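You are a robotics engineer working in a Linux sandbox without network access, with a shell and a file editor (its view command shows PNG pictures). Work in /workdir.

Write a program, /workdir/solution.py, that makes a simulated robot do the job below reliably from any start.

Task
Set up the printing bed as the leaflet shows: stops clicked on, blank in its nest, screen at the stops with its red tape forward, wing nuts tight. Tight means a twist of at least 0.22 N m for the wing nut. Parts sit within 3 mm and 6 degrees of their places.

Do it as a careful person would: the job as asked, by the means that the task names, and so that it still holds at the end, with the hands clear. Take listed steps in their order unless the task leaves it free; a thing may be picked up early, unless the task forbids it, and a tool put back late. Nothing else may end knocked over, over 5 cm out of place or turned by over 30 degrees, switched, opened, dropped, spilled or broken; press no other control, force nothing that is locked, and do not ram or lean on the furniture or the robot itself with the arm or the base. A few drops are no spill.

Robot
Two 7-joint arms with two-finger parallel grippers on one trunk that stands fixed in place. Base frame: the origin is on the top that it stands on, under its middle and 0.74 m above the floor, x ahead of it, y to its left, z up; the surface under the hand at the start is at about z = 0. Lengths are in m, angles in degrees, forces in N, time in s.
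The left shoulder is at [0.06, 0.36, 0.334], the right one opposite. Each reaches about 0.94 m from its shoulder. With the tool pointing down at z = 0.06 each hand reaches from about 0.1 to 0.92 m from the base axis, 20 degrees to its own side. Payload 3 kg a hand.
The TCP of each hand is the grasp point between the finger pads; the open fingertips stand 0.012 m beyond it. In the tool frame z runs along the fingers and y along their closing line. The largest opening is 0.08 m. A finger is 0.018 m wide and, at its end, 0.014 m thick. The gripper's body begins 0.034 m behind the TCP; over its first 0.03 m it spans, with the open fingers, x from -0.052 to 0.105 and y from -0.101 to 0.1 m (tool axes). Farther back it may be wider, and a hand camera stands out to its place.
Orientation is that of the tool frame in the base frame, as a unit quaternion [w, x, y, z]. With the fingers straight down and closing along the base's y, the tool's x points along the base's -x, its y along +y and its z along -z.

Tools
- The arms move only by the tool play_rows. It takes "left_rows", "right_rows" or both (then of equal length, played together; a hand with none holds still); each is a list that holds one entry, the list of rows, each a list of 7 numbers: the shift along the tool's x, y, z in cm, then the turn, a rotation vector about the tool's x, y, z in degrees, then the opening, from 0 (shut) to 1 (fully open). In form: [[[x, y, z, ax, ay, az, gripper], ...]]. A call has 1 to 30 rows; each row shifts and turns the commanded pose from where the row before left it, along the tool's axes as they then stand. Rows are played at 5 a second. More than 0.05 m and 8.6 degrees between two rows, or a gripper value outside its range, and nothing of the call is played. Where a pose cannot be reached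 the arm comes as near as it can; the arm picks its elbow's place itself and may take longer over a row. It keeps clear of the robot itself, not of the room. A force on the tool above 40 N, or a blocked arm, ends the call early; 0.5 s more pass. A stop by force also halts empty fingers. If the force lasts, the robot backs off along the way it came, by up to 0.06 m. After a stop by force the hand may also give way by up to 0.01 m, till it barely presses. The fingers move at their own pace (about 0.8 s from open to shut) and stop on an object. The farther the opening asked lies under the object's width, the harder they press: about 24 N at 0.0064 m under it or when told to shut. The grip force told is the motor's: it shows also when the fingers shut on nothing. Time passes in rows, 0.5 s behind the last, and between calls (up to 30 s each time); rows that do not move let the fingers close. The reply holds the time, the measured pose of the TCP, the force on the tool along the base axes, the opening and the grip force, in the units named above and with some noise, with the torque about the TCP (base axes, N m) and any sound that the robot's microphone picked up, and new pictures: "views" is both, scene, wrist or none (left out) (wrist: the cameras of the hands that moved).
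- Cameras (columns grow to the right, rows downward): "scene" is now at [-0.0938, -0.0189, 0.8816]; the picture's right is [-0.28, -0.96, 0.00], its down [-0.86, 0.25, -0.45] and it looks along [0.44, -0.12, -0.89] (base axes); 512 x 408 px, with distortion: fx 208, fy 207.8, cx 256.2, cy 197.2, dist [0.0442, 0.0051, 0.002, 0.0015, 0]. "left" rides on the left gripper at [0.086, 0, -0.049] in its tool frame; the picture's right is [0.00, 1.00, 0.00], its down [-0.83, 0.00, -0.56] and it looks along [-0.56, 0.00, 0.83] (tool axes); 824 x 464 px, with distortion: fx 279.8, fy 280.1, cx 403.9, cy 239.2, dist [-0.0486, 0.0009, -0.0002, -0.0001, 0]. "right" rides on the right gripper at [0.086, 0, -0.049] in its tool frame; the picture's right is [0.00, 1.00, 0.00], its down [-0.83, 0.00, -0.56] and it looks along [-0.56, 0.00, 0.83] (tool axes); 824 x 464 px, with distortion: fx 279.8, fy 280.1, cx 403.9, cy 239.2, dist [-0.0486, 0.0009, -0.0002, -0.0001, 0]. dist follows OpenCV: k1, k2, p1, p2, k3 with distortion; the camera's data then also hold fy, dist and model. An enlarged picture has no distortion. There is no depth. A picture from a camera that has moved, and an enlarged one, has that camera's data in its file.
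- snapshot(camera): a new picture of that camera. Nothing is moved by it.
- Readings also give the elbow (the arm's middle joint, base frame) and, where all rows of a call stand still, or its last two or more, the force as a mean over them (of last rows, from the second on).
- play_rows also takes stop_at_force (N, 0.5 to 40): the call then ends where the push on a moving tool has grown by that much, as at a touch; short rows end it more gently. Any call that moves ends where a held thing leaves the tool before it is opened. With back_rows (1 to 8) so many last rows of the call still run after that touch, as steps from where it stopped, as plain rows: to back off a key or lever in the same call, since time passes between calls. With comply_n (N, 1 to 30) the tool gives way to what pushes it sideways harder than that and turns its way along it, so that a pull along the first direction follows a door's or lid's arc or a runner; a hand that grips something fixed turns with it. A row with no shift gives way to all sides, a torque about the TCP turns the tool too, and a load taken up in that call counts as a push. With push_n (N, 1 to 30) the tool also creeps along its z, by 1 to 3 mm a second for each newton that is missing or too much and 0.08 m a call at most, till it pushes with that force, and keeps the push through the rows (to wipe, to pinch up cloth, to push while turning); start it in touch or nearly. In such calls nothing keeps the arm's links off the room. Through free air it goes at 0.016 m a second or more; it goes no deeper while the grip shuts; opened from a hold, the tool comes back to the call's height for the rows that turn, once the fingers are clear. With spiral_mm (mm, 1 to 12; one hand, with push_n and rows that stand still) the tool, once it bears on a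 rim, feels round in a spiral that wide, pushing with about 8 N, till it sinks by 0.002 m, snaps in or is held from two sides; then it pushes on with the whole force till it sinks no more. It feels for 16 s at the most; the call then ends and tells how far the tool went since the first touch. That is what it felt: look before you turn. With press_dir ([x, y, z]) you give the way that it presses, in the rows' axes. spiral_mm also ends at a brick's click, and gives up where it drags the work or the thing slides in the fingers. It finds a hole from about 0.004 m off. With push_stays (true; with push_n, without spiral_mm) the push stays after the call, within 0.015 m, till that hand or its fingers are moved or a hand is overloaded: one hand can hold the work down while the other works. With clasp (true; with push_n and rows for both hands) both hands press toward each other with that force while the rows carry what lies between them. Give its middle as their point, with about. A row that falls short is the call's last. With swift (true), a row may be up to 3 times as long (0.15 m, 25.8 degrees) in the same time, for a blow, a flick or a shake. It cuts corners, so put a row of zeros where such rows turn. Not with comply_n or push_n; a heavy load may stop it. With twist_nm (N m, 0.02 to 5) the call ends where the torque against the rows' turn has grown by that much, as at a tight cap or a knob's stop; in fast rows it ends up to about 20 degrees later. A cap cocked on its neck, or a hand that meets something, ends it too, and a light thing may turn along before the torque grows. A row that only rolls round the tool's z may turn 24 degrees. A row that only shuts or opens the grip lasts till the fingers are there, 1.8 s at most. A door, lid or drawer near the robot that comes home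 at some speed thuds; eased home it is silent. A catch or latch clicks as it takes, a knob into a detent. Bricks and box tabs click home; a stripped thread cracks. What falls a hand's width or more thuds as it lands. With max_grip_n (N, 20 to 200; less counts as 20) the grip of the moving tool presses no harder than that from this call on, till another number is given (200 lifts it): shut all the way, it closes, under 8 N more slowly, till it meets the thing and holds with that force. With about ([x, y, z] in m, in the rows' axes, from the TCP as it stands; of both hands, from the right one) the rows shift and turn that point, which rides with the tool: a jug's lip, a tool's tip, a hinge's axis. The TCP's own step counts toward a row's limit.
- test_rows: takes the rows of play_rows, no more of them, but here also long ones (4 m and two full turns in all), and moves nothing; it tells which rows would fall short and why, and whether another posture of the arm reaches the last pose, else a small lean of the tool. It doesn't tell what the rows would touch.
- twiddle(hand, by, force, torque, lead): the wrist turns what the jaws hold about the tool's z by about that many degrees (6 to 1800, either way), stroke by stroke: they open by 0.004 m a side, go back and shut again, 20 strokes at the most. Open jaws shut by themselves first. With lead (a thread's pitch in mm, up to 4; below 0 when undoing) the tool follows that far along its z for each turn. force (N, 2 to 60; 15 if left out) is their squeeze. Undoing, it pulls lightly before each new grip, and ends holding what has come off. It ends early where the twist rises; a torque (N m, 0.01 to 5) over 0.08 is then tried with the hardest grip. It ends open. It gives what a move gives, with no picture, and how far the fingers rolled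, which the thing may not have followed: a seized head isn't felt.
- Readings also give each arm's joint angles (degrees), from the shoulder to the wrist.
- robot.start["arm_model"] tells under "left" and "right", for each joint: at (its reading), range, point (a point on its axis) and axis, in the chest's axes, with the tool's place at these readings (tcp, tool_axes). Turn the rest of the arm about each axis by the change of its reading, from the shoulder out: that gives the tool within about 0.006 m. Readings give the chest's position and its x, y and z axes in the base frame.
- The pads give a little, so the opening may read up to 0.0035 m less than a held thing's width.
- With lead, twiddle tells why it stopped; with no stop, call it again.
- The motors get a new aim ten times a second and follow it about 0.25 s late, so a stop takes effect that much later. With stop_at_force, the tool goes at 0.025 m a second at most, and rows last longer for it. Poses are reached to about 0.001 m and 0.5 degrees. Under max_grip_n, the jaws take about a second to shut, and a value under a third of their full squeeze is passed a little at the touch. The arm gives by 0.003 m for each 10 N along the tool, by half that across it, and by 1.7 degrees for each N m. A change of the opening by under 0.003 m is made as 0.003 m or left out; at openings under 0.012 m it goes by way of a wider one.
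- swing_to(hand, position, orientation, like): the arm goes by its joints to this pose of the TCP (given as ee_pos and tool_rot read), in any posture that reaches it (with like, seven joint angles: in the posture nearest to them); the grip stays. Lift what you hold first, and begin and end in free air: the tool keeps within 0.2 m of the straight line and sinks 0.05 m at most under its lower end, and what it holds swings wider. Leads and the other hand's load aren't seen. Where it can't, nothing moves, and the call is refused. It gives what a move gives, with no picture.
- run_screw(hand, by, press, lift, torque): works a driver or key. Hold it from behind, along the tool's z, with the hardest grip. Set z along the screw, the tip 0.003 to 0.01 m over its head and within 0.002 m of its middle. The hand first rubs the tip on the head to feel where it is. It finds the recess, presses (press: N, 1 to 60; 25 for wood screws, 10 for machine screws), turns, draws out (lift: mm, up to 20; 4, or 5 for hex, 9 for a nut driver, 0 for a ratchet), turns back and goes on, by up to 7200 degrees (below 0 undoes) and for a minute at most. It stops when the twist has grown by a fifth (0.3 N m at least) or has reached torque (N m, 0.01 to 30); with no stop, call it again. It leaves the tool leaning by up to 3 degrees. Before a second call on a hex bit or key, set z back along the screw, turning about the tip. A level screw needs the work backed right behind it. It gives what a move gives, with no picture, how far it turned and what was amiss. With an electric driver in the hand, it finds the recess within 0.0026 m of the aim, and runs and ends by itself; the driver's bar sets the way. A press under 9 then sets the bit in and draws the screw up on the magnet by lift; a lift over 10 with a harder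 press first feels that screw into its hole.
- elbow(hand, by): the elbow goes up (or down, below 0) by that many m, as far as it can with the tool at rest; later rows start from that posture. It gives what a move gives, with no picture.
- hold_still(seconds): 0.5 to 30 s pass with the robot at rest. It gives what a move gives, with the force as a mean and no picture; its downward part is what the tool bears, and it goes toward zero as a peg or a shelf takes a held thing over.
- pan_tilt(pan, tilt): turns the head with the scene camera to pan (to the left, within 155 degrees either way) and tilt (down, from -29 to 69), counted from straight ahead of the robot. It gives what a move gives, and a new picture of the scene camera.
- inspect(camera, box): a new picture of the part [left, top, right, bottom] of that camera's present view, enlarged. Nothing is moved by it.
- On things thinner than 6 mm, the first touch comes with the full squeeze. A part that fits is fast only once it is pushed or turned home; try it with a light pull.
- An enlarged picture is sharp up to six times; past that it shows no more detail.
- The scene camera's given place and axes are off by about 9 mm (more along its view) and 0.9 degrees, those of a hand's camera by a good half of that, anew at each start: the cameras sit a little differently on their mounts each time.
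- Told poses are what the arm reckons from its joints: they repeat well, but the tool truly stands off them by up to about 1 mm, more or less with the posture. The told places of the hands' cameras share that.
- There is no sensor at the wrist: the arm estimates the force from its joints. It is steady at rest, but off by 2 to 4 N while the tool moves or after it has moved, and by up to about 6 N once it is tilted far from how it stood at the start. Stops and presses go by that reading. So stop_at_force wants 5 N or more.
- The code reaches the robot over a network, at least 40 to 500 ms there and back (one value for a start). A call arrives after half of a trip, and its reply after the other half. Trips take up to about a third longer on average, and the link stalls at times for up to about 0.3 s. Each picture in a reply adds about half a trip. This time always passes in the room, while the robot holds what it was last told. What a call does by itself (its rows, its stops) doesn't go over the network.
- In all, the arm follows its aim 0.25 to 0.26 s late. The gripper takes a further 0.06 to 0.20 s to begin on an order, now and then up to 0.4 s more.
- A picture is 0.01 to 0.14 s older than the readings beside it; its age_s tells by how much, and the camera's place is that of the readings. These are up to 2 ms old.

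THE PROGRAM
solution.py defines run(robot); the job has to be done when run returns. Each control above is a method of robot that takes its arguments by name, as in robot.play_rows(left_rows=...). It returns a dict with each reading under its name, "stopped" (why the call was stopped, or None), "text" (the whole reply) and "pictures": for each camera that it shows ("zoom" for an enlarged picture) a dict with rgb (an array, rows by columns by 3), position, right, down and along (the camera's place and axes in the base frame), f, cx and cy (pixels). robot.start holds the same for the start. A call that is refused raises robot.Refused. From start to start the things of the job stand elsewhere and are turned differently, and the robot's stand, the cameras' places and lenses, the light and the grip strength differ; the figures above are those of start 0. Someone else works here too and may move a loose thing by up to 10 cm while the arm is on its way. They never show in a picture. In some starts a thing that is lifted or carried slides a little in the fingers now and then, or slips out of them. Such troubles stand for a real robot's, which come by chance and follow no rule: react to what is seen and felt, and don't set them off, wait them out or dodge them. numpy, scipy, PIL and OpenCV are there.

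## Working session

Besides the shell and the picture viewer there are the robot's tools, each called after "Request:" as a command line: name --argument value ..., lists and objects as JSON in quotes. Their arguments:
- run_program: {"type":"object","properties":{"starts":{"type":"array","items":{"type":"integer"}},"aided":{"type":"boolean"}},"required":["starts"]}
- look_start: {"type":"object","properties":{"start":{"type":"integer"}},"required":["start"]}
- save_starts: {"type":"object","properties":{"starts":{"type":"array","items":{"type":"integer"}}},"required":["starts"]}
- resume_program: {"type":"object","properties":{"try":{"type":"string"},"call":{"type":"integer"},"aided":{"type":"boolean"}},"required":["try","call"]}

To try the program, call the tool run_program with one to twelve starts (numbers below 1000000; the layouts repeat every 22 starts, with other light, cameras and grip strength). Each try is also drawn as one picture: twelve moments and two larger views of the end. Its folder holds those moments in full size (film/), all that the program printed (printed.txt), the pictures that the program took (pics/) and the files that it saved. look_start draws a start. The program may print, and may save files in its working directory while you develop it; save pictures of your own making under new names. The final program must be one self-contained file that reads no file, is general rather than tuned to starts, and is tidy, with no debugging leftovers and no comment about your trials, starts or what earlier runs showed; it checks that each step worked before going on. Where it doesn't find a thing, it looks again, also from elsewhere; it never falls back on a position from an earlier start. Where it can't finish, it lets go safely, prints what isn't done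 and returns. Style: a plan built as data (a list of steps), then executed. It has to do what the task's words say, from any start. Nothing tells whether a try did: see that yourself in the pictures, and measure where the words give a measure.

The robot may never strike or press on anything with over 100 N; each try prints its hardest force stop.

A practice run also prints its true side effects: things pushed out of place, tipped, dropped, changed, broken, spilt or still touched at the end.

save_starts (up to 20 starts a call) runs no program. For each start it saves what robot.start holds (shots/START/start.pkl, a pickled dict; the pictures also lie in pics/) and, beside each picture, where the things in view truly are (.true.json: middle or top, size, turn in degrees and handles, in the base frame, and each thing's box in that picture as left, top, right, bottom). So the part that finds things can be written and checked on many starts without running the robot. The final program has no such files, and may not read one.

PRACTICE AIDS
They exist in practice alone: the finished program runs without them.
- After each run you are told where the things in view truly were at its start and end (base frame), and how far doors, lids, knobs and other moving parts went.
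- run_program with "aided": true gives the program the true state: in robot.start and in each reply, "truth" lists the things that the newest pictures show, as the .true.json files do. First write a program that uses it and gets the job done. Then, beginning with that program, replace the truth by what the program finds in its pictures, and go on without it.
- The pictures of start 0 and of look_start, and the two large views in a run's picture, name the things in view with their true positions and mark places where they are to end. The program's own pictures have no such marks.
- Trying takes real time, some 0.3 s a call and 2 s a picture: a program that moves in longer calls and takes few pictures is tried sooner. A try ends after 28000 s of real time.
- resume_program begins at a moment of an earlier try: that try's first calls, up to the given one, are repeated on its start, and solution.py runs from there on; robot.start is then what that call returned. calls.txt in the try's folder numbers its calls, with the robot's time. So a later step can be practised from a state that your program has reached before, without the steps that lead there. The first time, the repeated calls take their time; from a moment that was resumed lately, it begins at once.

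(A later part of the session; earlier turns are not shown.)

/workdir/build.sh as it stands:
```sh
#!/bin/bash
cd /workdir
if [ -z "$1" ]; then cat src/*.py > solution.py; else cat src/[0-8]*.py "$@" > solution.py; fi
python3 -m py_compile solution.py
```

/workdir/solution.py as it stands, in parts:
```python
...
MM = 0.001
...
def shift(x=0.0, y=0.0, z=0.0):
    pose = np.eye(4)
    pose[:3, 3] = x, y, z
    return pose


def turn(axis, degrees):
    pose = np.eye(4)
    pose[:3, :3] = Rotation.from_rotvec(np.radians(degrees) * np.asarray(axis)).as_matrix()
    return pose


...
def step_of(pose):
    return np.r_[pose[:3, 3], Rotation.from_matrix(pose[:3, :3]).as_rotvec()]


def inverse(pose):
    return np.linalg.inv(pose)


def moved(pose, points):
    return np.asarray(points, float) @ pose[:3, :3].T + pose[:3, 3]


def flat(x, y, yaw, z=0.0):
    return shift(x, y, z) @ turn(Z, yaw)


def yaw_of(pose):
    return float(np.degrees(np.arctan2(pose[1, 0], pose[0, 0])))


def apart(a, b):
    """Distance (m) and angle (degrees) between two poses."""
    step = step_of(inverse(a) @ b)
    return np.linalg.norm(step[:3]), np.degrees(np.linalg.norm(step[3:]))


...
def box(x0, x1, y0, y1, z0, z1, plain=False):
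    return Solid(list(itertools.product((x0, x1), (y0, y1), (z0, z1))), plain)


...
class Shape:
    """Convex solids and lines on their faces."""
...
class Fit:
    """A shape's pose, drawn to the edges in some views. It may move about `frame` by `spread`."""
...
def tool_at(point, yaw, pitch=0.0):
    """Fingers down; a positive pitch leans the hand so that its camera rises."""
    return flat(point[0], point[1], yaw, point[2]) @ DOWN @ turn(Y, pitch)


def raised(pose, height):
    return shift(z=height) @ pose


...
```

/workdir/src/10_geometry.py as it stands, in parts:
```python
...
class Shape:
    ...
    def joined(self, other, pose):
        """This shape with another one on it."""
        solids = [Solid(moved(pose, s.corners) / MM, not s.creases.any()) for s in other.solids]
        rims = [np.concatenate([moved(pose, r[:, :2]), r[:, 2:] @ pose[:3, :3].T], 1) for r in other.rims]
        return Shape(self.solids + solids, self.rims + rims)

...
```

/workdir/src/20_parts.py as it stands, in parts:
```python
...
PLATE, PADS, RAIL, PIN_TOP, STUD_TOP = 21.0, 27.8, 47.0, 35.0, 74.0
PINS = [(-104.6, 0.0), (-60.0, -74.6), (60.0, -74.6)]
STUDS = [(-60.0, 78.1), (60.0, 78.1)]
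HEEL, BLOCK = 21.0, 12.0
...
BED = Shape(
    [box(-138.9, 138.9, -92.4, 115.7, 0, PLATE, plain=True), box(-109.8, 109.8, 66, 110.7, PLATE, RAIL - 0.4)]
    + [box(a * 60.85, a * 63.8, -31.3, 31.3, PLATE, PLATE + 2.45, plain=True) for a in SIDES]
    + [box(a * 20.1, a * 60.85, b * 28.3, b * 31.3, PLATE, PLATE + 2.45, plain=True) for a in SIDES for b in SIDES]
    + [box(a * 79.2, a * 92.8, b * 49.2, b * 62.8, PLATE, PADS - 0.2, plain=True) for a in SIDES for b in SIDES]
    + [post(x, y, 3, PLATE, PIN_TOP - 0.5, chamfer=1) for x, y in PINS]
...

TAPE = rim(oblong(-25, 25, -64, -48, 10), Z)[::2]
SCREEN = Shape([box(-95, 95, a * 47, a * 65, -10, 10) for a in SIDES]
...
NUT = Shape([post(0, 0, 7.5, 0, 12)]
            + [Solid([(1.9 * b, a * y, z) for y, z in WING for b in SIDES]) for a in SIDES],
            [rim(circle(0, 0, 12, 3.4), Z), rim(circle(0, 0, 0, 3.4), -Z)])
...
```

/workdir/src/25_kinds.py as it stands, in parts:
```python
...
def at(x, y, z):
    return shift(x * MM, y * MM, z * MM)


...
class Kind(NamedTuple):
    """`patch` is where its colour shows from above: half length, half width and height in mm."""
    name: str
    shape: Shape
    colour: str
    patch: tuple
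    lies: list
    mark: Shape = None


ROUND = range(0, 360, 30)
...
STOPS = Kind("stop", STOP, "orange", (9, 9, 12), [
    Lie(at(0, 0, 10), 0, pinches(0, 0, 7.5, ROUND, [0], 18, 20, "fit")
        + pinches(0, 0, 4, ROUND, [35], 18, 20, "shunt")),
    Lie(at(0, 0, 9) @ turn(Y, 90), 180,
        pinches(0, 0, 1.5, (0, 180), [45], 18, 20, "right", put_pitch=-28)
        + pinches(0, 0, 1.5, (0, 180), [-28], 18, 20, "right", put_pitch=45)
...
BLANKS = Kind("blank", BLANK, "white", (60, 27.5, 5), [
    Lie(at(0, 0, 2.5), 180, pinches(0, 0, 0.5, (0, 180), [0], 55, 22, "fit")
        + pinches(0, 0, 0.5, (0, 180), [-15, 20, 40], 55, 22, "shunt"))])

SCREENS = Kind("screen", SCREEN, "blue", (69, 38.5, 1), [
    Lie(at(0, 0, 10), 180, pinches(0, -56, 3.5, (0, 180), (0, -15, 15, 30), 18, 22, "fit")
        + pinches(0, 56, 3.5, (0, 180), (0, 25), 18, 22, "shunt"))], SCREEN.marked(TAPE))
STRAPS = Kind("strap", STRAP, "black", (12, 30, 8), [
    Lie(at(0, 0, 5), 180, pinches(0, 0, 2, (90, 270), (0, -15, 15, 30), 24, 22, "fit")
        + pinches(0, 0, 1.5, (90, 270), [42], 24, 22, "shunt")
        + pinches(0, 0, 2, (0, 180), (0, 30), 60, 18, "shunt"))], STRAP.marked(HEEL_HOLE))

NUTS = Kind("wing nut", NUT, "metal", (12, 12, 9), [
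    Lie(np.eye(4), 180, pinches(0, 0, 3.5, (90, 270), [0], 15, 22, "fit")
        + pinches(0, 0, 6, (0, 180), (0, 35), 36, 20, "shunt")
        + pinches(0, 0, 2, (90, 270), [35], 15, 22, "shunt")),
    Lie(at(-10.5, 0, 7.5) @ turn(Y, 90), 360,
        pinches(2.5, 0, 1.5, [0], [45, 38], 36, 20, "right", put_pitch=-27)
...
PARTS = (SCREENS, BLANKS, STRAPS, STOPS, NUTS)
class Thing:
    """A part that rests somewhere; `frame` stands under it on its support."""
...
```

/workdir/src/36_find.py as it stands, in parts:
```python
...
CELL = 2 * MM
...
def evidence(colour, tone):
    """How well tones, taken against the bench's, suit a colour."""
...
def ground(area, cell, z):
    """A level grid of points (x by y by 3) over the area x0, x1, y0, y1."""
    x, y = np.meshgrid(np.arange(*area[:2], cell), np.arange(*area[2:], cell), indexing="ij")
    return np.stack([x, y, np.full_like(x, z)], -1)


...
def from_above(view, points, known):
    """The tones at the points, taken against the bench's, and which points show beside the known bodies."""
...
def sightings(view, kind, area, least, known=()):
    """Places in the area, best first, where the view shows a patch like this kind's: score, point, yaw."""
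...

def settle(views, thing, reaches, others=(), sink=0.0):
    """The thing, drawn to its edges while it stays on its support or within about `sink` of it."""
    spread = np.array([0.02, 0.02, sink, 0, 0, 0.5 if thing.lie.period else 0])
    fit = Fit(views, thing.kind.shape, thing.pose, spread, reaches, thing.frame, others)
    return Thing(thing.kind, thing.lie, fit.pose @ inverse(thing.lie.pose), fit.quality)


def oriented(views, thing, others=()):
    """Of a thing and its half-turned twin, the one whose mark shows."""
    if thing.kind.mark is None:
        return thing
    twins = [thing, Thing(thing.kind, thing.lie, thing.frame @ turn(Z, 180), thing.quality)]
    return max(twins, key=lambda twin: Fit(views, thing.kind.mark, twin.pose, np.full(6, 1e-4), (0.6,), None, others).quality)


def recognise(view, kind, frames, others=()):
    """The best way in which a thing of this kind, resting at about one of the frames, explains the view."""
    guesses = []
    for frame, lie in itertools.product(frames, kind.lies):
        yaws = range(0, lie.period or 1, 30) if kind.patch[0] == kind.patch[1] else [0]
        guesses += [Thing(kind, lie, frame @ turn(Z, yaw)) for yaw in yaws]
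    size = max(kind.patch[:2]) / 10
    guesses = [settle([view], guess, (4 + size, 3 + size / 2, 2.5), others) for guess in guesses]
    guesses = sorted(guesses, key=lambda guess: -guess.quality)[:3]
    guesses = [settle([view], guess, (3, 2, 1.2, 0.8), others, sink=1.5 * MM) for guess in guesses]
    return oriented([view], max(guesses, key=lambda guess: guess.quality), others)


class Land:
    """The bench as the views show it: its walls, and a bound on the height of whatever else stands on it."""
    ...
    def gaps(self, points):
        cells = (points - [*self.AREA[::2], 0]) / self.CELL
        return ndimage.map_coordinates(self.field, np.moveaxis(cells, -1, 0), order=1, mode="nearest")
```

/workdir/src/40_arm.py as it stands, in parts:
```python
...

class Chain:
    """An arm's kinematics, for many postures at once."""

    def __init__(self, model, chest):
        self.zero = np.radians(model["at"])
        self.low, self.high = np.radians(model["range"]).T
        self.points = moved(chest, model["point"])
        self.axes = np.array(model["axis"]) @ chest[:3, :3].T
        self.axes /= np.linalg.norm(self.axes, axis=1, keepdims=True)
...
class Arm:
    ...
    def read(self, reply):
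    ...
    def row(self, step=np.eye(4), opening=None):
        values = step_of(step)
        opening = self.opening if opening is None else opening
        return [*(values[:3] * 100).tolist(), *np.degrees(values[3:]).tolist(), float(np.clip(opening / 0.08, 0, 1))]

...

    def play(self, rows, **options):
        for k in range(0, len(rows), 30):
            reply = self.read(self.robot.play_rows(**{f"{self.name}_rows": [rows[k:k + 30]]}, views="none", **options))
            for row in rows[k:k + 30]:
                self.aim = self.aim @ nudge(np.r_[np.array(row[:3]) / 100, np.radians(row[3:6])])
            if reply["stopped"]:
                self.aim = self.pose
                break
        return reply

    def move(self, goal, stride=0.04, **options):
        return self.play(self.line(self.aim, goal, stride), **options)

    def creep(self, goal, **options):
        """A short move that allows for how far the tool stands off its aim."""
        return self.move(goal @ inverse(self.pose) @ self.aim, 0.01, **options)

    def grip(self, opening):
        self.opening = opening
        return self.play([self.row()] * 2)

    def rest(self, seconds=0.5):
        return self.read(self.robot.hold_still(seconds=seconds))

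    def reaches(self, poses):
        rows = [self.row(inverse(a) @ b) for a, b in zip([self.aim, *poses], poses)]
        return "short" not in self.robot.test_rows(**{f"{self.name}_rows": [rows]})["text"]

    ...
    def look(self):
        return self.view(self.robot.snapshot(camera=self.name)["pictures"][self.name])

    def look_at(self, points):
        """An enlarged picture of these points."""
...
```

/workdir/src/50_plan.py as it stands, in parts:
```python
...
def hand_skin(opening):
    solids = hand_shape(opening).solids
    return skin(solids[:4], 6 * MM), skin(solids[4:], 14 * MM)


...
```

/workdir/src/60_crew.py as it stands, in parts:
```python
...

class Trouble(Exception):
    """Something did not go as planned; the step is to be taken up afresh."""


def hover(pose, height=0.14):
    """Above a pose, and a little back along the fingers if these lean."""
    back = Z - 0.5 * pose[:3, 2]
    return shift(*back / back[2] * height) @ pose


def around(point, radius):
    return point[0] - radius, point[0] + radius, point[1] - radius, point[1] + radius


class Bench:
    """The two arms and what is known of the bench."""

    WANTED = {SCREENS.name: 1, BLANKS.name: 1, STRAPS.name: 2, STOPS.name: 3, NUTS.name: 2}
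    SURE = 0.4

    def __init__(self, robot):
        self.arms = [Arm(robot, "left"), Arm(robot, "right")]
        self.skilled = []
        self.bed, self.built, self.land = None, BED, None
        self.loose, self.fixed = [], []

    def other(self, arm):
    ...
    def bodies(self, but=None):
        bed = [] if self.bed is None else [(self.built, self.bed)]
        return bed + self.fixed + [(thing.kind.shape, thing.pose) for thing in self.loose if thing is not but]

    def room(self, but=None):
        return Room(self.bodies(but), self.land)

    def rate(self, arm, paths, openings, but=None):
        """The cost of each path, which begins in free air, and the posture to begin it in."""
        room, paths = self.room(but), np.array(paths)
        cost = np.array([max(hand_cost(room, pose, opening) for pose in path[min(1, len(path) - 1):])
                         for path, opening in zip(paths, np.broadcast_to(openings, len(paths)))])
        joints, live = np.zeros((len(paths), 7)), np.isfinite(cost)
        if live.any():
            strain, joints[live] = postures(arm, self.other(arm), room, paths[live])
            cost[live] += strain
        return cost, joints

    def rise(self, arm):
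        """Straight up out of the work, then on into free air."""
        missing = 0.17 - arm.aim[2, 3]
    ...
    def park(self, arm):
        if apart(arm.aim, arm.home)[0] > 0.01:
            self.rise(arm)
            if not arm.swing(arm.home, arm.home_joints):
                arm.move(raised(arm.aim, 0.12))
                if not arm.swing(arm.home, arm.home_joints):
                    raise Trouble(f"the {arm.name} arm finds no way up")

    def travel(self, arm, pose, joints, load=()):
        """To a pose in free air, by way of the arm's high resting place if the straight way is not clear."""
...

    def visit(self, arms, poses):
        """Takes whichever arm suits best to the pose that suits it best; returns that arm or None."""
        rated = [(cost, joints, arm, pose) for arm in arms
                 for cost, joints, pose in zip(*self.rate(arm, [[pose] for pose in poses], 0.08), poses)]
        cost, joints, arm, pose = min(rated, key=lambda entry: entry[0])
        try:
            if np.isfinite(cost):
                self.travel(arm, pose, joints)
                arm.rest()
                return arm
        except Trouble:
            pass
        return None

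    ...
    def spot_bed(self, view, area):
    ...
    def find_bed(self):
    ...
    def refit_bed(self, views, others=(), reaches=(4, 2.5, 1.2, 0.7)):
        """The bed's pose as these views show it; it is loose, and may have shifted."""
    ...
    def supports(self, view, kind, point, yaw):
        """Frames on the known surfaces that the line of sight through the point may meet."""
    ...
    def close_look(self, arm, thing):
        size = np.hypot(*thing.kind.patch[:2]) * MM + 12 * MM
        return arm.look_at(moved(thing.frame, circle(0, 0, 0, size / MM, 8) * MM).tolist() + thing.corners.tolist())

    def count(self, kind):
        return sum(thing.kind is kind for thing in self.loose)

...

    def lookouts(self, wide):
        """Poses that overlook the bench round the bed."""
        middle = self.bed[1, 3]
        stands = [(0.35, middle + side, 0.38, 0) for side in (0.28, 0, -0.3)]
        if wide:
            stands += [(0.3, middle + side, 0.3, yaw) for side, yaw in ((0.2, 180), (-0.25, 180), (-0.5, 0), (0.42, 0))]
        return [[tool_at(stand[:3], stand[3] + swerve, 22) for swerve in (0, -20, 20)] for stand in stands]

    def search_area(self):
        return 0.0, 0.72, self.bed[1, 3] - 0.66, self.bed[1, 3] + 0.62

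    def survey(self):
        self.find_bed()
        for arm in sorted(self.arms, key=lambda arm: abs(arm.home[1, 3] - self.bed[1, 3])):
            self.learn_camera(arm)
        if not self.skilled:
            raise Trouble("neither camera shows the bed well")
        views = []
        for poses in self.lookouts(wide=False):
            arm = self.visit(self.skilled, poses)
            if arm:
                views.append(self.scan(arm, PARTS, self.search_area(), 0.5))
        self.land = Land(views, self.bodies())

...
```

View /workdir/runs/013_start0/film.png

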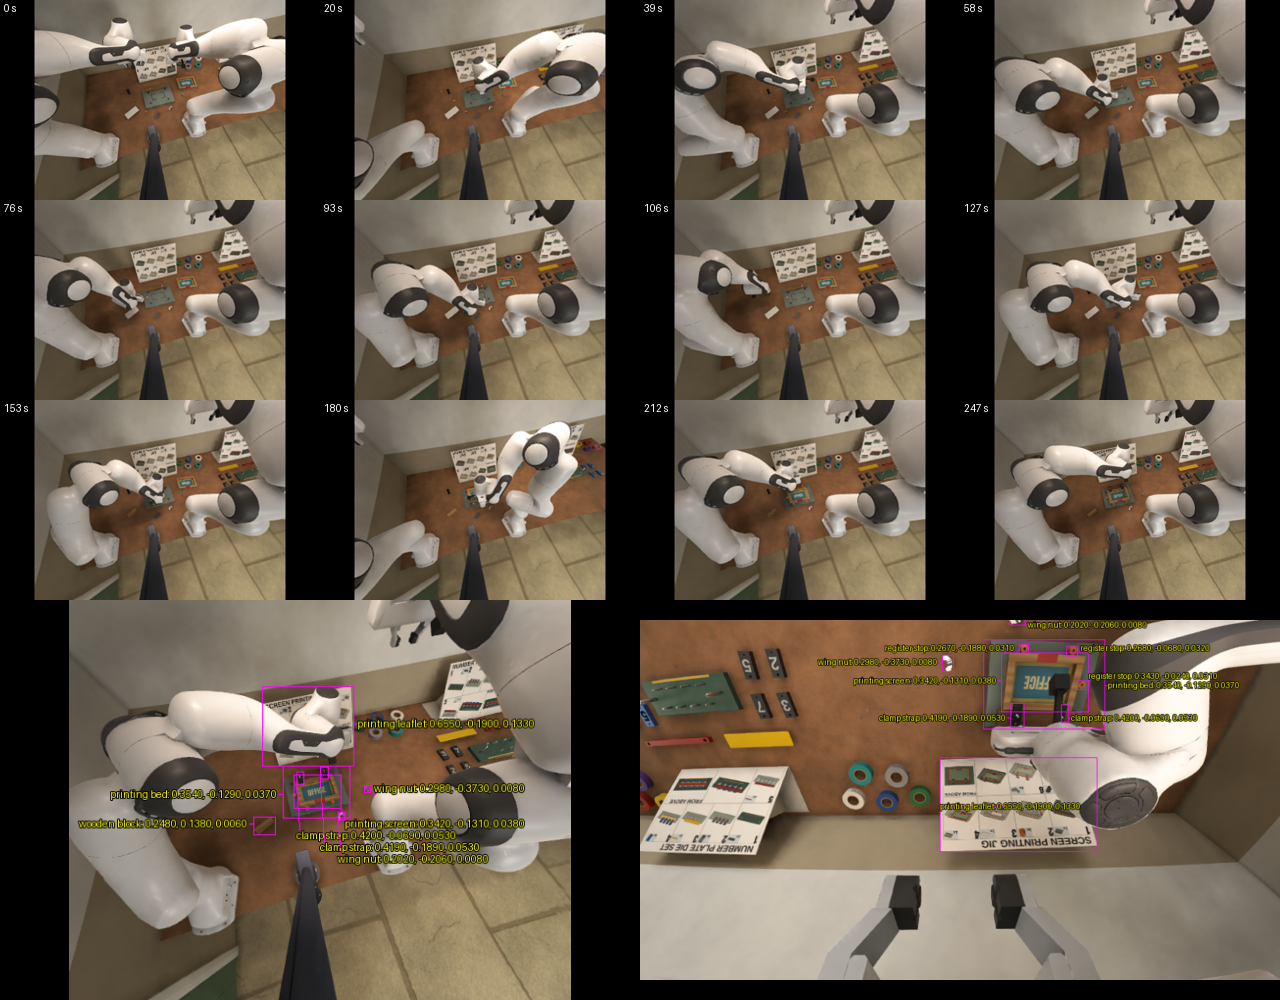

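```bash
cd /workdir && python3 - <<'E'
import re
p='src/36_find.py'; s=open(p).read()
s=s.replace('''def settle(views, thing, reaches, others=(), sink=0.0):
    """The thing, drawn to its edges while it stays on its support or within about `sink` of it."""
    spread = np.array([0.02, 0.02, sink, 0, 0, 0.5 if thing.lie.period else 0])''','''def settle(views, thing, reaches, others=()):
    """The thing, drawn to its edges while it stays on its support."""
    spread = np.array([0.02, 0.02, 0, 0, 0, 0.5 if thing.lie.period else 0])''')
s=s.replace("others, sink=1.5 * MM)","others)")
open(p,'w').write(s)

p='src/40_arm.py'; s=open(p).read()
s=s.replace('''class Chain:''','''class Trouble(Exception):
    """Something did not go as planned; the step is to be taken up afresh."""


class Chain:''')
s=s.replace('''    def grip(self, opening):''','''    def reach(self, goal, stride=0.04):
        """A move that has to arrive."""
        self.move(goal, stride)
        distance, angle = apart(self.pose, goal)
        if distance > 4 * MM or angle > 3:
            self.aim = self.pose
            raise Trouble(f"the {self.name} hand was held up")

    def grip(self, opening):''')
open(p,'w').write(s)

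p='src/60_crew.py'; s=open(p).read()
s=s.replace('''class Trouble(Exception):
    """Something did not go as planned; the step is to be taken up afresh."""


''','')
s=s.replace('''def around(point''','''def approach(pose, gap=0.04):
    """The way to a pose from free air."""
    return [hover(raised(pose, gap), 0.1), raised(pose, gap), pose]


def around(point''')
s=s.replace('''        self.loose, self.fixed = [], []
''','''        self.loose, self.mounted, self.fixed = [], [], []
        self.overviews, self.met, self.shunned = [], [], []
''')
s=s.replace('''            cost[live] += strain
        return cost, joints
''','''            cost[live] += strain
        for hand, pose in self.shunned:
            cost += 3 * (hand is arm) * np.array([np.all(np.less(apart(pose, path[-1]), (0.02, 12))) for path in paths])
        return cost, joints
''')
s=s.replace('''    def visit(self''','''    def come_over(self, arm, path, joints, load=()):
        """To the beginning of a path, making sure that the rest of it is in reach."""
        self.shunned.append((arm, path[-1]))
        self.travel(arm, path[0], joints, load)
        if not arm.reaches(path[1:]):
            raise Trouble(f"the {arm.name} hand would fall short")
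        self.shunned.pop()

    def visit(self''')
a=s.index("    def count(self, kind):"); b=s.index("    def lookouts")
s=s[:a]+'''    def spares(self, kind):
        return [thing for thing in self.loose if thing.kind is kind]

    def places(self, kind):
        """Where the known parts of this kind are, loose or on the bed."""
        return ([thing.pose for thing in self.spares(kind)]
                + [self.bed @ seat for other, seat in self.mounted if other is kind])

    def is_known(self, kind, frame):
        return any(np.linalg.norm((pose - frame)[:2, 3]) < 15 * MM for pose in self.places(kind))

    def scan(self, arm, kinds, area, least):
        """Adds the parts of these kinds that the arm's camera shows in the area."""
        view = arm.look()
        for kind in kinds:
            for _, point, yaw in sightings(view, kind, area, least, self.bodies()[least < 0.4:])[:6]:
                frames = self.supports(view, kind, point, yaw)
                if len(self.places(kind)) == kind.number or not frames or self.is_known(kind, frames[0]):
                    continue
                close = self.close_look(arm, Thing(kind, kind.lies[0], frames[0]))
                thing = recognise(close, kind, frames, self.bodies())
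                if thing.quality > self.SURE and not self.is_known(kind, thing.frame):
                    self.loose.append(thing)
                    self.met.append((kind.shape, thing.pose))
        return view

'''+s[b:]
a=s.index("        views = []\n        for poses in self.lookouts(wide=False)")
s=s[:a]+'''        self.met.append((BED, self.bed))
        for poses in self.lookouts(wide=False):
            arm = self.visit(self.skilled, poses)
            if arm:
                self.overviews.append(self.scan(arm, PARTS, self.search_area(), 0.5))
        self.land = Land(self.overviews, self.met)

    def seek(self, kind, near):
        """Looks for a part of this kind, first round the given point, ever less choosy about its colour."""
        known = len(self.spares(kind))
        for least, wide in ((0.5, False), (0.2, True), (0.07, True)):
            for poses in sorted(self.lookouts(wide), key=lambda poses: abs(poses[0][1, 3] - near[1])):
                arm = self.visit(self.skilled, poses)
                if arm:
                    self.scan(arm, [kind], self.search_area(), least)
                if len(self.spares(kind)) > known:
                    self.land = Land(self.overviews, self.met)
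                    return True
        return False
'''
s=s.replace('''    WANTED = {SCREENS.name: 1, BLANKS.name: 1, STRAPS.name: 2, STOPS.name: 3, NUTS.name: 2}
''','')
open(p,'w').write(s)

p='src/25_kinds.py'; s=open(p).read()
s=s.replace('''    name: str
    shape: Shape''','''    name: str
    number: int
    shape: Shape''')
for a,n in (('"bed"',1),('"stop"',3),('"blank"',1),('"screen"',1),('"strap"',2),('"wing nut"',2)):
    s=s.replace(f'Kind({a}, ',f'Kind({a}, {n}, ')
open(p,'w').write(s)
E
cat > src/27_steps.py <<'E'


# ---------------------------------------------------------------- the plan

class Step(NamedTuple):
    """A part and its seat on the bed.

    `way_in` leads from where the part is lined up down into the seat: shifts in mm and a turn in degrees.
    It counts as in when it has come within `slack` mm; the jaws then open to `release` mm.
    `turns` are the turns about its axis that leave it as good, and `finish` is what makes it fast.
    """
    name: str
    kind: Kind
    seat: np.ndarray
    way_in: list
    slack: float
    release: float
    turns: tuple = (0,)
    finish: str = None


ONTO_PIN = [(0, 0, 18, 0), (0, 0, 15.5, 0), (0, 0, 1.5, 0)]
INTO_NEST = [(0, 0, 8, 0), (0, 0, 4, 0), (0, 0, -1, 0)]
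UP_TO_STOPS = [(1.5, -2, 24, 0), (1.5, -2, 16, 0), (1.5, 0.7, 15.5, 0), (1.5, 0.7, 8, 0), (0.8, 0.2, 1, 0), (0, 0, -1, 0)]
OVER_STUD = [(0, 0, 32, 0), (0, 0, 28, 0), (0, 0, -1, 0)]
ONTO_THREAD = [(0, 0, 22, 0), (0, 0, 18, 0), (0, 0, 14, 0), (0, 0, 11, -25), (0, 0, 7.5, -50)]

PLAN = [
    Step("side stop", STOPS, at(*PINS[0], PLATE + 10), ONTO_PIN, 5, 34, ROUND, "click"),
    Step("first front stop", STOPS, at(*PINS[1], PLATE + 10), ONTO_PIN, 5, 34, ROUND, "click"),
    Step("second front stop", STOPS, at(*PINS[2], PLATE + 10), ONTO_PIN, 5, 34, ROUND, "click"),
    Step("blank", BLANKS, at(0, 0, PLATE + 2.5), INTO_NEST, 1.7, 68, (0, 180)),
    Step("screen", SCREENS, at(0, 0, PADS + 10), UP_TO_STOPS, 2.5, 34),
    Step("first strap", STRAPS, at(*STUDS[0], RAIL + 5.5), OVER_STUD, 2.5, 40),
    Step("second strap", STRAPS, at(*STUDS[1], RAIL + 5.5), OVER_STUD, 2.5, 40),
    Step("first wing nut", NUTS, at(*STUDS[0], RAIL + 10.7), ONTO_THREAD, 12, 48, ROUND, "screw_down"),
    Step("second wing nut", NUTS, at(*STUDS[1], RAIL + 10.7), ONTO_THREAD, 12, 48, ROUND, "screw_down"),
]
E
cat > src/70_hands.py <<'E'


# ---------------------------------------------------------------- picking up and putting down

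class Way(NamedTuple):
    cost: float
    arm: Arm
    thing: Thing
    grasp: Grasp
    joints: np.ndarray


class Load:
    """A part in a hand; `pose` is its pose in the tool's frame."""

    def __init__(self, arm, thing, grasp):
        self.arm, self.kind, self.lie, self.grasp = arm, thing.kind, thing.lie, grasp
        self.pose = inverse(arm.pose) @ thing.pose
        self.use, self.setbacks = grasp.use, 0

    @property
    def corners(self):
        return moved(self.pose, self.kind.shape.corners)

    @property
    def tilt(self):
        """How far it has turned in the pads, about their closing line, in degrees."""
        meant = inverse(self.grasp.tool) @ self.lie.pose
        return float(np.degrees(step_of(self.pose @ inverse(meant))[4]))


def way_in(step, seat, held):
    """The tool's poses that lead a held part into its seat."""
    return [shift(*seat[:3, :3] @ [x, y, z] * MM) @ seat @ turn(Z, yaw) @ inverse(held) for x, y, z, yaw in step.way_in]


class Hands(Bench):
    """Takes the loose parts up, and sets them down where and as they can be taken better."""

    ONWARD = {"right": 2.0, "shunt": 6.0}
    IN_HAND = np.array([0.003, 0.0003, 0.003, 0.02, 0.1, 0.02])

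    def __init__(self, robot):
        super().__init__(robot)
        self.load = None

    def seatings(self, arm, step, helds):
        """For each pose in the hand and each turn of the seat: the cost, the first posture and the path."""
        paths = []
        for held, yaw in itertools.product(helds, step.turns):
            poses = way_in(step, self.bed @ step.seat @ turn(Z, yaw), held)
            paths.append([hover(poses[0], 0.1), poses[0], raised(poses[-1], 1 * MM)])
        paths = np.array(paths)
        _, first, which = np.unique(paths.round(3).reshape(len(paths), -1) + 0.0, True, True, axis=0)
        cost, joints = self.rate(arm, paths[first], step.release * MM)
        shape = len(helds), len(step.turns)
        return cost[which].reshape(shape), joints[which].reshape(*shape, 7), paths.reshape(*shape, 3, 4, 4)

    def ways(self, step, things, uses=("fit", "right", "shunt"), but=None):
        """Every way to take one of the things up, with what it costs to bring it to its seat."""
        ways = []
        pairs = [(thing, grasp) for thing in things for grasp in thing.lie.grasps if grasp.use in uses]
        for arm in self.skilled:
            cost, joints = self.rate(arm, [approach(thing.frame @ grasp.tool) for thing, grasp in pairs],
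                                     [grasp.gape for _, grasp in pairs], but)
            cost += [grasp.cost + self.ONWARD.get(grasp.use, 0) for _, grasp in pairs]
            fits = [k for k, (_, grasp) in enumerate(pairs) if grasp.use == "fit" and np.isfinite(cost[k])]
            if fits:
                helds = [inverse(pairs[k][1].tool) @ pairs[k][0].lie.pose for k in fits]
                cost[fits] += self.seatings(arm, step, helds)[0].min(1)
            ways += [Way(c, arm, *pair, j) for c, pair, j in zip(cost, pairs, joints)]
        return ways

    def fetch(self, step):
        if not self.spares(step.kind) and not self.seek(step.kind, self.bed[:3, 3]):
            raise GiveUp(f"no {step.kind.name} is to be seen")
        ways = [way for thing in self.spares(step.kind) for way in self.ways(step, [thing], but=thing)]
        way = min(ways, key=lambda way: way.cost)
        if not np.isfinite(way.cost):
            self.loose.remove(way.thing)
            raise Trouble(f"no hand can take the {step.kind.name} where it lies")
        self.take(way.arm, way.thing, way.grasp, way.joints)

    def locate(self, arm, thing, closely):
        """The thing as it lies now; if that is not as it was, the plan is off."""
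        kind, others = thing.kind, self.bodies(thing)
        view = self.close_look(arm, thing)
        found = settle([view], thing, (3, 2, 1.2, 0.7), others)
        if not closely or found.quality < self.SURE:
            rival = recognise(view, kind, [thing.frame], others)
            found = rival if rival.quality > found.quality + 0.05 else oriented([view], found, others)
        self.loose.remove(thing)
        if found.quality < self.SURE:
            self.rise(arm)
            self.scan(arm, [kind], around(thing.frame[:3, 3], 0.16), 0.4)
            raise Trouble(f"the {kind.name} is not where it was")
        self.loose.append(found)
        distance, angle = apart(thing.frame, found.frame)
        if found.lie is not thing.lie or distance > 8 * MM or angle > 12:
            raise Trouble(f"the {kind.name} lies otherwise than it seemed")
        return found

    def take(self, arm, thing, grasp, joints):
        self.come_over(arm, approach(thing.frame @ grasp.tool), joints)
        arm.grip(grasp.gape)
        thing = self.locate(arm, thing, closely=False)
        self.shunned.append((arm, thing.frame @ grasp.tool))
        arm.reach(raised(thing.frame @ grasp.tool, 0.04), 0.03)
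        thing = self.locate(arm, thing, closely=True)
        goal = thing.frame @ grasp.tool
        arm.creep(raised(goal, 0.02))
        arm.creep(goal, stop_at_force=12)
        if apart(arm.pose, goal)[0] > 2.5 * MM:
            raise Trouble(f"the fingers met something on the way to the {thing.kind.name}")
        load = Load(arm, thing, grasp)
        arm.grip(0)
        if not -4 * MM < arm.width - grasp.width < 2.5 * MM:
            arm.grip(grasp.gape)
            raise Trouble(f"the fingers did not close on the {thing.kind.name} as they should")
        self.shunned.pop()
        self.loose.remove(thing)
        self.load = load
        if abs(thing.frame[2, 3] - BLOCK * MM) < 1 * MM:
            self.fixed.append((WOOD, thing.frame))
        self.rise(arm)
        self.mind_load()

    def mind_load(self, view=None):
        """Sees how the part sits in the fingers; it may have slid in them or out of them."""
        load = self.load
        arm, shape = load.arm, load.kind.shape
        if arm.width < 2 * MM:
            self.load = None
            self.rise(arm)
            self.scan(arm, [load.kind], around(arm.pose[:3, 3], 0.2), 0.4)
            raise Trouble(f"the {load.kind.name} has slipped out of the fingers")
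        view = view or arm.look_at(moved(arm.pose @ load.pose, shape.corners * 1.3))

        def fitted(start, reaches):
            return Fit([view], shape, view.tool @ start, self.IN_HAND, reaches, view.tool, self.bodies())

        fit = fitted(load.pose, (3, 2, 1.2, 0.6, 0.4))
        if fit.quality < 0.5 or apart(fit.pose, view.tool @ load.pose)[0] > 2 * MM:
            starts = [at(x, 0, z) @ turn(Y, tilt) @ load.pose for x in (-5, 0, 5) for z in (0, 6) for tilt in (-15, 0, 15)]
            start = max((fitted(start, (4, 2.5, 1.2)) for start in starts), key=lambda fit: fit.quality)
            fit = max(fit, fitted(inverse(view.tool) @ start.pose, (1.2, 0.6, 0.4)), key=lambda fit: fit.quality)
        if fit.quality > 0.3:
            load.pose = inverse(view.tool) @ fit.pose
        if load.use == "fit" and (fit.quality < 0.3 or abs(load.tilt) > 12):
            load.use = "shunt"
            raise Trouble(f"the {load.kind.name} sits badly in the fingers")
        return fit.pose

    def free_spots(self, arm, radius):
        """Bare places on the bench, handy for this arm and apart from one another."""
        points = ground((0.1, 0.66, self.bed[1, 3] - 0.6, self.bed[1, 3] + 0.6), 0.01, 4 * MM)
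        space = 0.01 * ndimage.distance_transform_edt(np.pad(self.room().gaps(points) > 3.5 * MM, 1))[1:-1, 1:-1]
        spread = np.linalg.norm(points[..., :2] - arm.chain.points[0, :2], axis=2)
        to_bed = np.linalg.norm(points - self.bed[:3, 3], axis=2)
        merit = 3 * np.minimum(space - radius, 0.09) - np.abs(spread - 0.42) - 0.3 * to_bed
        merit[(space < radius + 0.025) | (points[..., 0] < 0.2) | (spread < 0.24)] = -np.inf
        spots = []
        while np.isfinite(merit.max()) and len(spots) < 7:
            spots.append(points[np.unravel_index(merit.argmax(), merit.shape)] * [1, 1, 0])
            merit[np.linalg.norm(points - spots[-1], axis=2) < 0.07] = -np.inf
        return spots

    def landing(self, spot, yaw):
        """The tool's pose that sets the load down on the spot, and the thing that then rests there."""
        load = self.load
        lie = load.kind.lies[0] if load.use == "right" else load.lie
        tool = tool_at((0, 0, 0), yaw, np.clip(load.grasp.pitch - load.tilt, -30, 45))
        part = tool @ load.pose
        lowest = min(moved(tool, load.corners)[:, 2].min(), moved(tool, hand_skin(0.0)[0])[:, 2].min() - 0.8 * MM)
        middle = moved(part, load.kind.shape.corners.mean(0))
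        tool = shift(*spot[:2] - middle[:2], 0.2 * MM - lowest) @ tool
        frame = tool @ load.pose @ inverse(lie.pose)
        return tool, Thing(load.kind, lie, flat(*frame[:2, 3], yaw_of(frame)))

    def put_down(self, step):
        """Sets the load down, upright if it was taken for that, where it can best be taken again."""
        load = self.load
        arm, gape = load.arm, load.grasp.gape
        radius = np.hypot(*load.kind.patch[:2]) * MM
        choices = [(spot, yaw) for spot in self.free_spots(arm, radius) for yaw in ROUND]
        if not choices:
            raise Trouble("there is no room on the bench")
        tools, things = zip(*(self.landing(*choice) for choice in choices))
        cost, joints = self.rate(arm, [approach(tool) for tool in tools], gape)
        best = np.argsort(cost)[:24]
        ways = self.ways(step, [things[k] for k in best], ("fit", "right"))
        onward = [min([20] + [way.cost for way in ways if way.thing is things[k]]) for k in best]
        chosen = best[np.argmin(cost[best] + onward)]
        if not np.isfinite(cost[chosen]):
            raise Trouble("no bare place is in reach")
        self.come_over(arm, approach(tools[chosen]), joints[chosen], load.corners)
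        arm.rest()
        self.check_bare(arm, choices[chosen][0], radius + 0.02)
        arm.reach(raised(tools[chosen], 0.025), 0.03)
        self.mind_load()
        tool, thing = self.landing(*choices[chosen])
        arm.creep(raised(tool, 0.012))
        arm.creep(tool, stop_at_force=8)
        arm.grip(gape)
        self.load = None
        self.loose.append(thing)
        self.rise(arm)

    def check_bare(self, arm, spot, radius):
        view = arm.look()
        points = ground(around(spot, radius), CELL, 0)
        tone, shown = from_above(view, points, [*self.bodies(), (self.load.kind.shape, view.tool @ self.load.pose)])
        strange = ndimage.binary_opening(shown & (evidence("bench", tone) < 0.1), np.ones((4, 4), bool))
        if strange.any():
            self.fixed.append((PATCH, shift(*points[strange].mean(0))))
            raise Trouble("something lies on the chosen place")
E
cat > src/80_job.py <<'E'


# ---------------------------------------------------------------- the job

class Fitter(Hands):
    """Carries the plan's steps out; `seated` is the pose on the bed of a part that is yet to be made fast."""

    def __init__(self, robot):
        super().__init__(robot)
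        self.seated, self.working = None, None

    def sight_bed(self, arm, others=()):
        """Makes sure from above that the bed stands where it stood."""
        before, view = self.bed, arm.look()
        if self.refit_bed([view], others, (8, 5, 2.5, 1.2, 0.7)) is None and not self.spot_bed(view, around(before[:3, 3], 0.3)):
            self.find_bed()
            raise Trouble("the bed was out of sight")
        if np.any(np.greater(apart(before, self.bed), (0.012, 6))):
            raise Trouble("the bed has shifted")

    def line_up(self, step, yaw):
        """Brings the load over its seat by sight; returns the seat."""
        arm, shape = self.load.arm, self.load.kind.shape
        for _ in range(4):
            seat = self.bed @ step.seat @ turn(Z, yaw)
            close = arm.look_at(np.vstack([moved(pose, shape.corners * 1.3) for pose in (arm.pose @ self.load.pose, seat)]))
            held = self.mind_load(close)
            bed = self.refit_bed([close, arm.look()], [(shape, held)])
            if bed is None:
                raise Trouble("the bed does not show well")
            seat = bed @ step.seat @ turn(Z, yaw)
            goal = way_in(step, seat, self.load.pose)[0]
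            error = step_of(inverse(arm.pose @ self.load.pose) @ goal @ self.load.pose)
            arm.creep(goal)
            if np.hypot(*error[:2]) < 1.2 * MM and np.linalg.norm(error[3:]) < 0.025:
                break
        return seat

    def lower(self, step, seat):
        """Leads the load into its seat; returns whether it went in."""
        arm = self.load.arm
        for goal in way_in(step, seat, self.load.pose)[1:]:
            if arm.creep(goal, stop_at_force=8)["stopped"]:
                arm.creep(shift(*(goal - arm.pose)[:2, 3], max(goal[2, 3] - arm.pose[2, 3], -2 * MM)) @ arm.pose)
                if arm.pose[2, 3] - goal[2, 3] > 1 * MM and arm.creep(goal, stop_at_force=6)["stopped"]:
                    break
        return (arm.pose @ self.load.pose - seat)[2, 3] < step.slack * MM

    def place(self, step):
        load = self.load
        arm = load.arm
        cost, joints, paths = (rated[0] for rated in self.seatings(arm, step, [load.pose]))
        chosen = cost.argmin()
        if not np.isfinite(cost[chosen]):
            load.use = "shunt"
            raise Trouble(f"the {load.kind.name} cannot be seated as it is held")
        self.come_over(arm, paths[chosen], joints[chosen], load.corners)
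        arm.rest()
        self.sight_bed(arm, [(load.kind.shape, self.mind_load())])
        for _ in range(3):
            arm.reach(raised(way_in(step, self.bed @ step.seat @ turn(Z, step.turns[chosen]), load.pose)[0], 4 * MM), 0.03)
            seat = self.line_up(step, step.turns[chosen])
            arm.heard = ""
            if self.lower(step, seat):
                self.seated, self.working = inverse(self.bed) @ arm.pose @ load.pose, arm
                self.load = None
                arm.grip(step.release * MM)
                return
        self.shunned.append((arm, paths[chosen, -1]))
        raise Trouble(f"the {load.kind.name} does not go in")

    def click(self, step):
        """Presses a stop home with the shut fingertips."""
        arm = self.working
        top = self.bed @ step.seat @ at(0, 0, 10)
        touch = tool_at(top[:3, 3] + 12 * MM * Z, yaw_of(arm.aim) + 180)
        for _ in range(2):
            if "snap" in arm.heard:
                return
            arm.reach(raised(arm.aim, max(0, touch[2, 3] + 12 * MM - arm.aim[2, 3])), 0.015)
            arm.grip(0)
            arm.creep(raised(touch, 5 * MM))
            idle = arm.force[2]
            arm.creep(raised(touch, -2 * MM))
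            while "snap" not in arm.heard and arm.force[2] - idle < 31 and arm.aim[2, 3] > touch[2, 3] - 16 * MM:
                if arm.move(raised(arm.aim, -1.5 * MM))["stopped"]:
                    break
            arm.move(raised(touch, 8 * MM), 0.01)

    def sight_nut(self, arm, nut):
        """The nut on its stud; it may have lagged behind the fingers."""
        view = arm.look_at(moved(nut, NUT.corners * 1.6))
        spread, others = np.array([0.003, 0.003, 0.0015, 0, 0, 0.3]), self.bodies()
        fits = [Fit([view], NUT, nut @ turn(Z, lag), spread, (4, 2.5, 1.2, 0.6), others=others) for lag in (0, 20, 40)]
        if max(fit.quality for fit in fits) < self.SURE:
            fits += [Fit([view], NUT, raised(nut, rise * MM) @ turn(Z, lag), spread, (4, 2.5, 1.2, 0.6), others=others)
                     for lag in range(0, 180, 30) for rise in (-3, 0, 3)]
        fit = max(fits, key=lambda fit: fit.quality)
        if fit.quality < 0.3:
            self.seated = None
            raise Trouble("the wing nut is not on its stud")
        return fit.pose

    def stand_over_nut(self, step):
        """Takes an open hand down round the nut; returns the arm and the yaw where its strokes end."""
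        nut, rated = self.bed @ self.seated, []
        paths = [[raised(tool, 0.14), *(tool @ turn(Z, -back) for back in (215, 140, 70, 0))]
                 for tool in (tool_at(nut[:3, 3] + self.NUT_GRIP * Z, yaw) for yaw in ROUND)]
        for path in paths:
            path[0] = raised(path[1], 0.14)
        for arm in self.skilled:
            cost, joints = self.rate(arm, paths, step.release * MM)
            rated += zip(cost + 0.3 * (arm is not self.working), joints, paths, itertools.repeat(arm))
        cost, joints, path, arm = min(rated, key=lambda entry: entry[0])
        if not np.isfinite(cost):
            raise Trouble("no hand can turn the wing nut")
        self.come_over(arm, path, joints)
        self.working = arm
        arm.grip(step.release * MM)
        self.sight_bed(arm, [(NUT, nut)])
        nut = self.bed @ self.seated
        arm.reach(tool_at(nut[:3, 3] + (self.NUT_GRIP + 0.025) * Z, yaw_of(path[1]) + 180), 0.03)
        return arm, yaw_of(path[-1]) + 180

    NUT_GRIP = 17 * MM

    def screw_down(self, step):
        """Turns the nut by its hub, half a turn a stroke, till its wings force the jaws apart."""
        arm, last = self.stand_over_nut(step)
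        nut, left = self.bed @ self.seated, 215.0
        for _ in range(30):
            nut = self.sight_nut(arm, nut)
            self.seated = inverse(self.bed) @ nut
            height = (self.seated - step.seat)[2, 3]
            stroke = (yaw_of(nut) + 90 - last - 35) % 180 + 35
            grip = tool_at(nut[:3, 3] + self.NUT_GRIP * Z, last + stroke)
            arm.play(arm.roll(left - stroke))
            arm.creep(grip)
            if not arm.reaches([arm.aim @ turn(Z, stroke / 2), arm.aim @ turn(Z, stroke)]):
                raise Trouble("the wrist has no room to turn")
            arm.grip(0)
            tight, turned = self.turn_nut(arm, stroke, gently=height < 1.6 * MM)
            arm.grip(step.release * MM)
            nut = raised(nut, -turned / 360 * MM) @ turn(Z, -turned)
            if tight and height < 2 * MM:
                self.seated = inverse(self.bed) @ self.sight_nut(arm, nut)
                return
            arm.play(arm.roll(stroke - turned - 180))
            left = 180.0
        raise Trouble("the wing nut does not come tight")

    def turn_nut(self, arm, stroke, gently):
        """Rolls the shut hand; returns whether the nut is tight and how far the hand went."""
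        snug, start, turned = arm.width, arm.pose, 0.0
        if not 10 * MM < snug < 16 * MM:
            return False, 0.0
        while turned < stroke - 5:
            reply = arm.play(arm.roll(min(12 if gently else 360, stroke - turned), 1 * MM), twist_nm=0.5)
            turned = (yaw_of(start) - yaw_of(arm.pose) + 45) % 360 - 45
            gently = gently or bool(reply["stopped"])
            if arm.width > snug + 1.2 * MM:
                return True, turned
        return False, turned

    def confirm(self, step):
        """Checks by sight that the part sits in its seat; if not, it counts as loose again."""
        arm, kind = self.working, step.kind
        arm.reach(raised(arm.aim, max(0, step.seat[2, 3] + 0.06 - arm.aim[2, 3])), 0.02)
        yaw = yaw_of(self.seated) if step.turns is ROUND else min(step.turns, key=lambda yaw: apart(turn(Z, yaw), self.seated)[1])
        seat, self.seated = step.seat @ turn(Z, yaw), None
        close = arm.look_at(moved(self.bed @ seat, kind.shape.corners * 1.5))
        bed = self.refit_bed([close, arm.look()], [(kind.shape, self.bed @ seat)])
        bed = self.bed if bed is None else bed
        spread = np.array([0.003, 0.003, 0.001, 0.02, 0.02, 0.1 if kind.lies[0].period else 0])
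        fit = Fit([close], kind.shape, bed @ seat, spread, (3, 2, 1, 0.6), others=self.bodies())
        distance, angle = apart(fit.pose, bed @ seat)
        if fit.quality < 0.35 or distance > 2.2 * MM or angle > 4:
            frame = fit.pose @ inverse(kind.lies[0].pose)
            self.loose.append(Thing(kind, kind.lies[0], flat(*frame[:2, 3], yaw_of(frame), frame[2, 3])))
            raise Trouble(f"the {kind.name} does not sit right")
        self.mounted.append((kind, seat))
        self.built = self.built.joined(kind.shape, seat)

    def carry_out(self, step):
        for _ in range(30):
            try:
                if self.seated is not None:
                    if step.finish:
                        getattr(self, step.finish)(step)
                    return self.confirm(step)
                if self.load is None:
                    self.fetch(step)
                elif self.load.use == "fit" and self.load.setbacks < 2:
                    self.place(step)
                else:
                    self.put_down(step)
            except Trouble as trouble:
                print(f"{step.name}: {trouble}")
                if self.load:
                    self.load.setbacks += 1
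        raise GiveUp(f"too many setbacks with the {step.name}")

    def leave(self):
        """Lets go of any load where the bench bears it, and takes the hands clear."""
        if self.load:
            arm = self.load.arm
            arm.move(raised(arm.aim, -moved(arm.aim, self.load.corners)[:, 2].min()), 0.02, stop_at_force=8)
            arm.grip(self.load.grasp.gape)
        for arm in self.arms:
            try:
                self.park(arm)
            except Trouble as trouble:
                print(trouble)
E
cat > src/90_main.py <<'E'


def run(robot):
    fitter, steps = Fitter(robot), list(PLAN)
    try:
        fitter.survey()
        while steps:
            fitter.carry_out(steps[0])
            print(f"done: {steps.pop(0).name}")
    except (GiveUp, Trouble, robot.Refused) as reason:
        print(f"stopping: {reason}")
        print("not done: " + ", ".join(step.name for step in steps))
    fitter.leave()
E
python3 - <<'E'
p='/workdir/src/40_arm.py'; s=open(p).read()
s=s.replace('''class Chain:''','''class GiveUp(Exception):
    """The job cannot be finished."""


class Chain:''')
s=s.replace('''    def play(self''','''    def roll(self, degrees, lead=0.0):
        """Rows that turn the tool about its z, and follow a thread with this lead."""
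        count = int(abs(degrees) / 22) + 1
        return [self.row(shift(z=lead * degrees / 360 / count) @ turn(Z, degrees / count))] * count

    def play(self''')
open(p,'w').write(s)
p='/workdir/src/20_parts.py'; s=open(p).read()
s=s.replace('''TAPE = rim''','''WOOD = Shape([box(-50, 50, -22, 22, -BLOCK, 0)])
PATCH = Shape([box(-20, 20, -20, 20, 0, 22)])

TAPE = rim''')
open(p,'w').write(s)
E
./build.sh && python3 - <<'E'
import sys; sys.path.insert(0,'/workdir')
from solution import *
t=tool_at((0,0,0),30); print(yaw_of(t), yaw_of(t@turn(Z,10)))
E
```

```text
-150.0 -160.00000000000003
```

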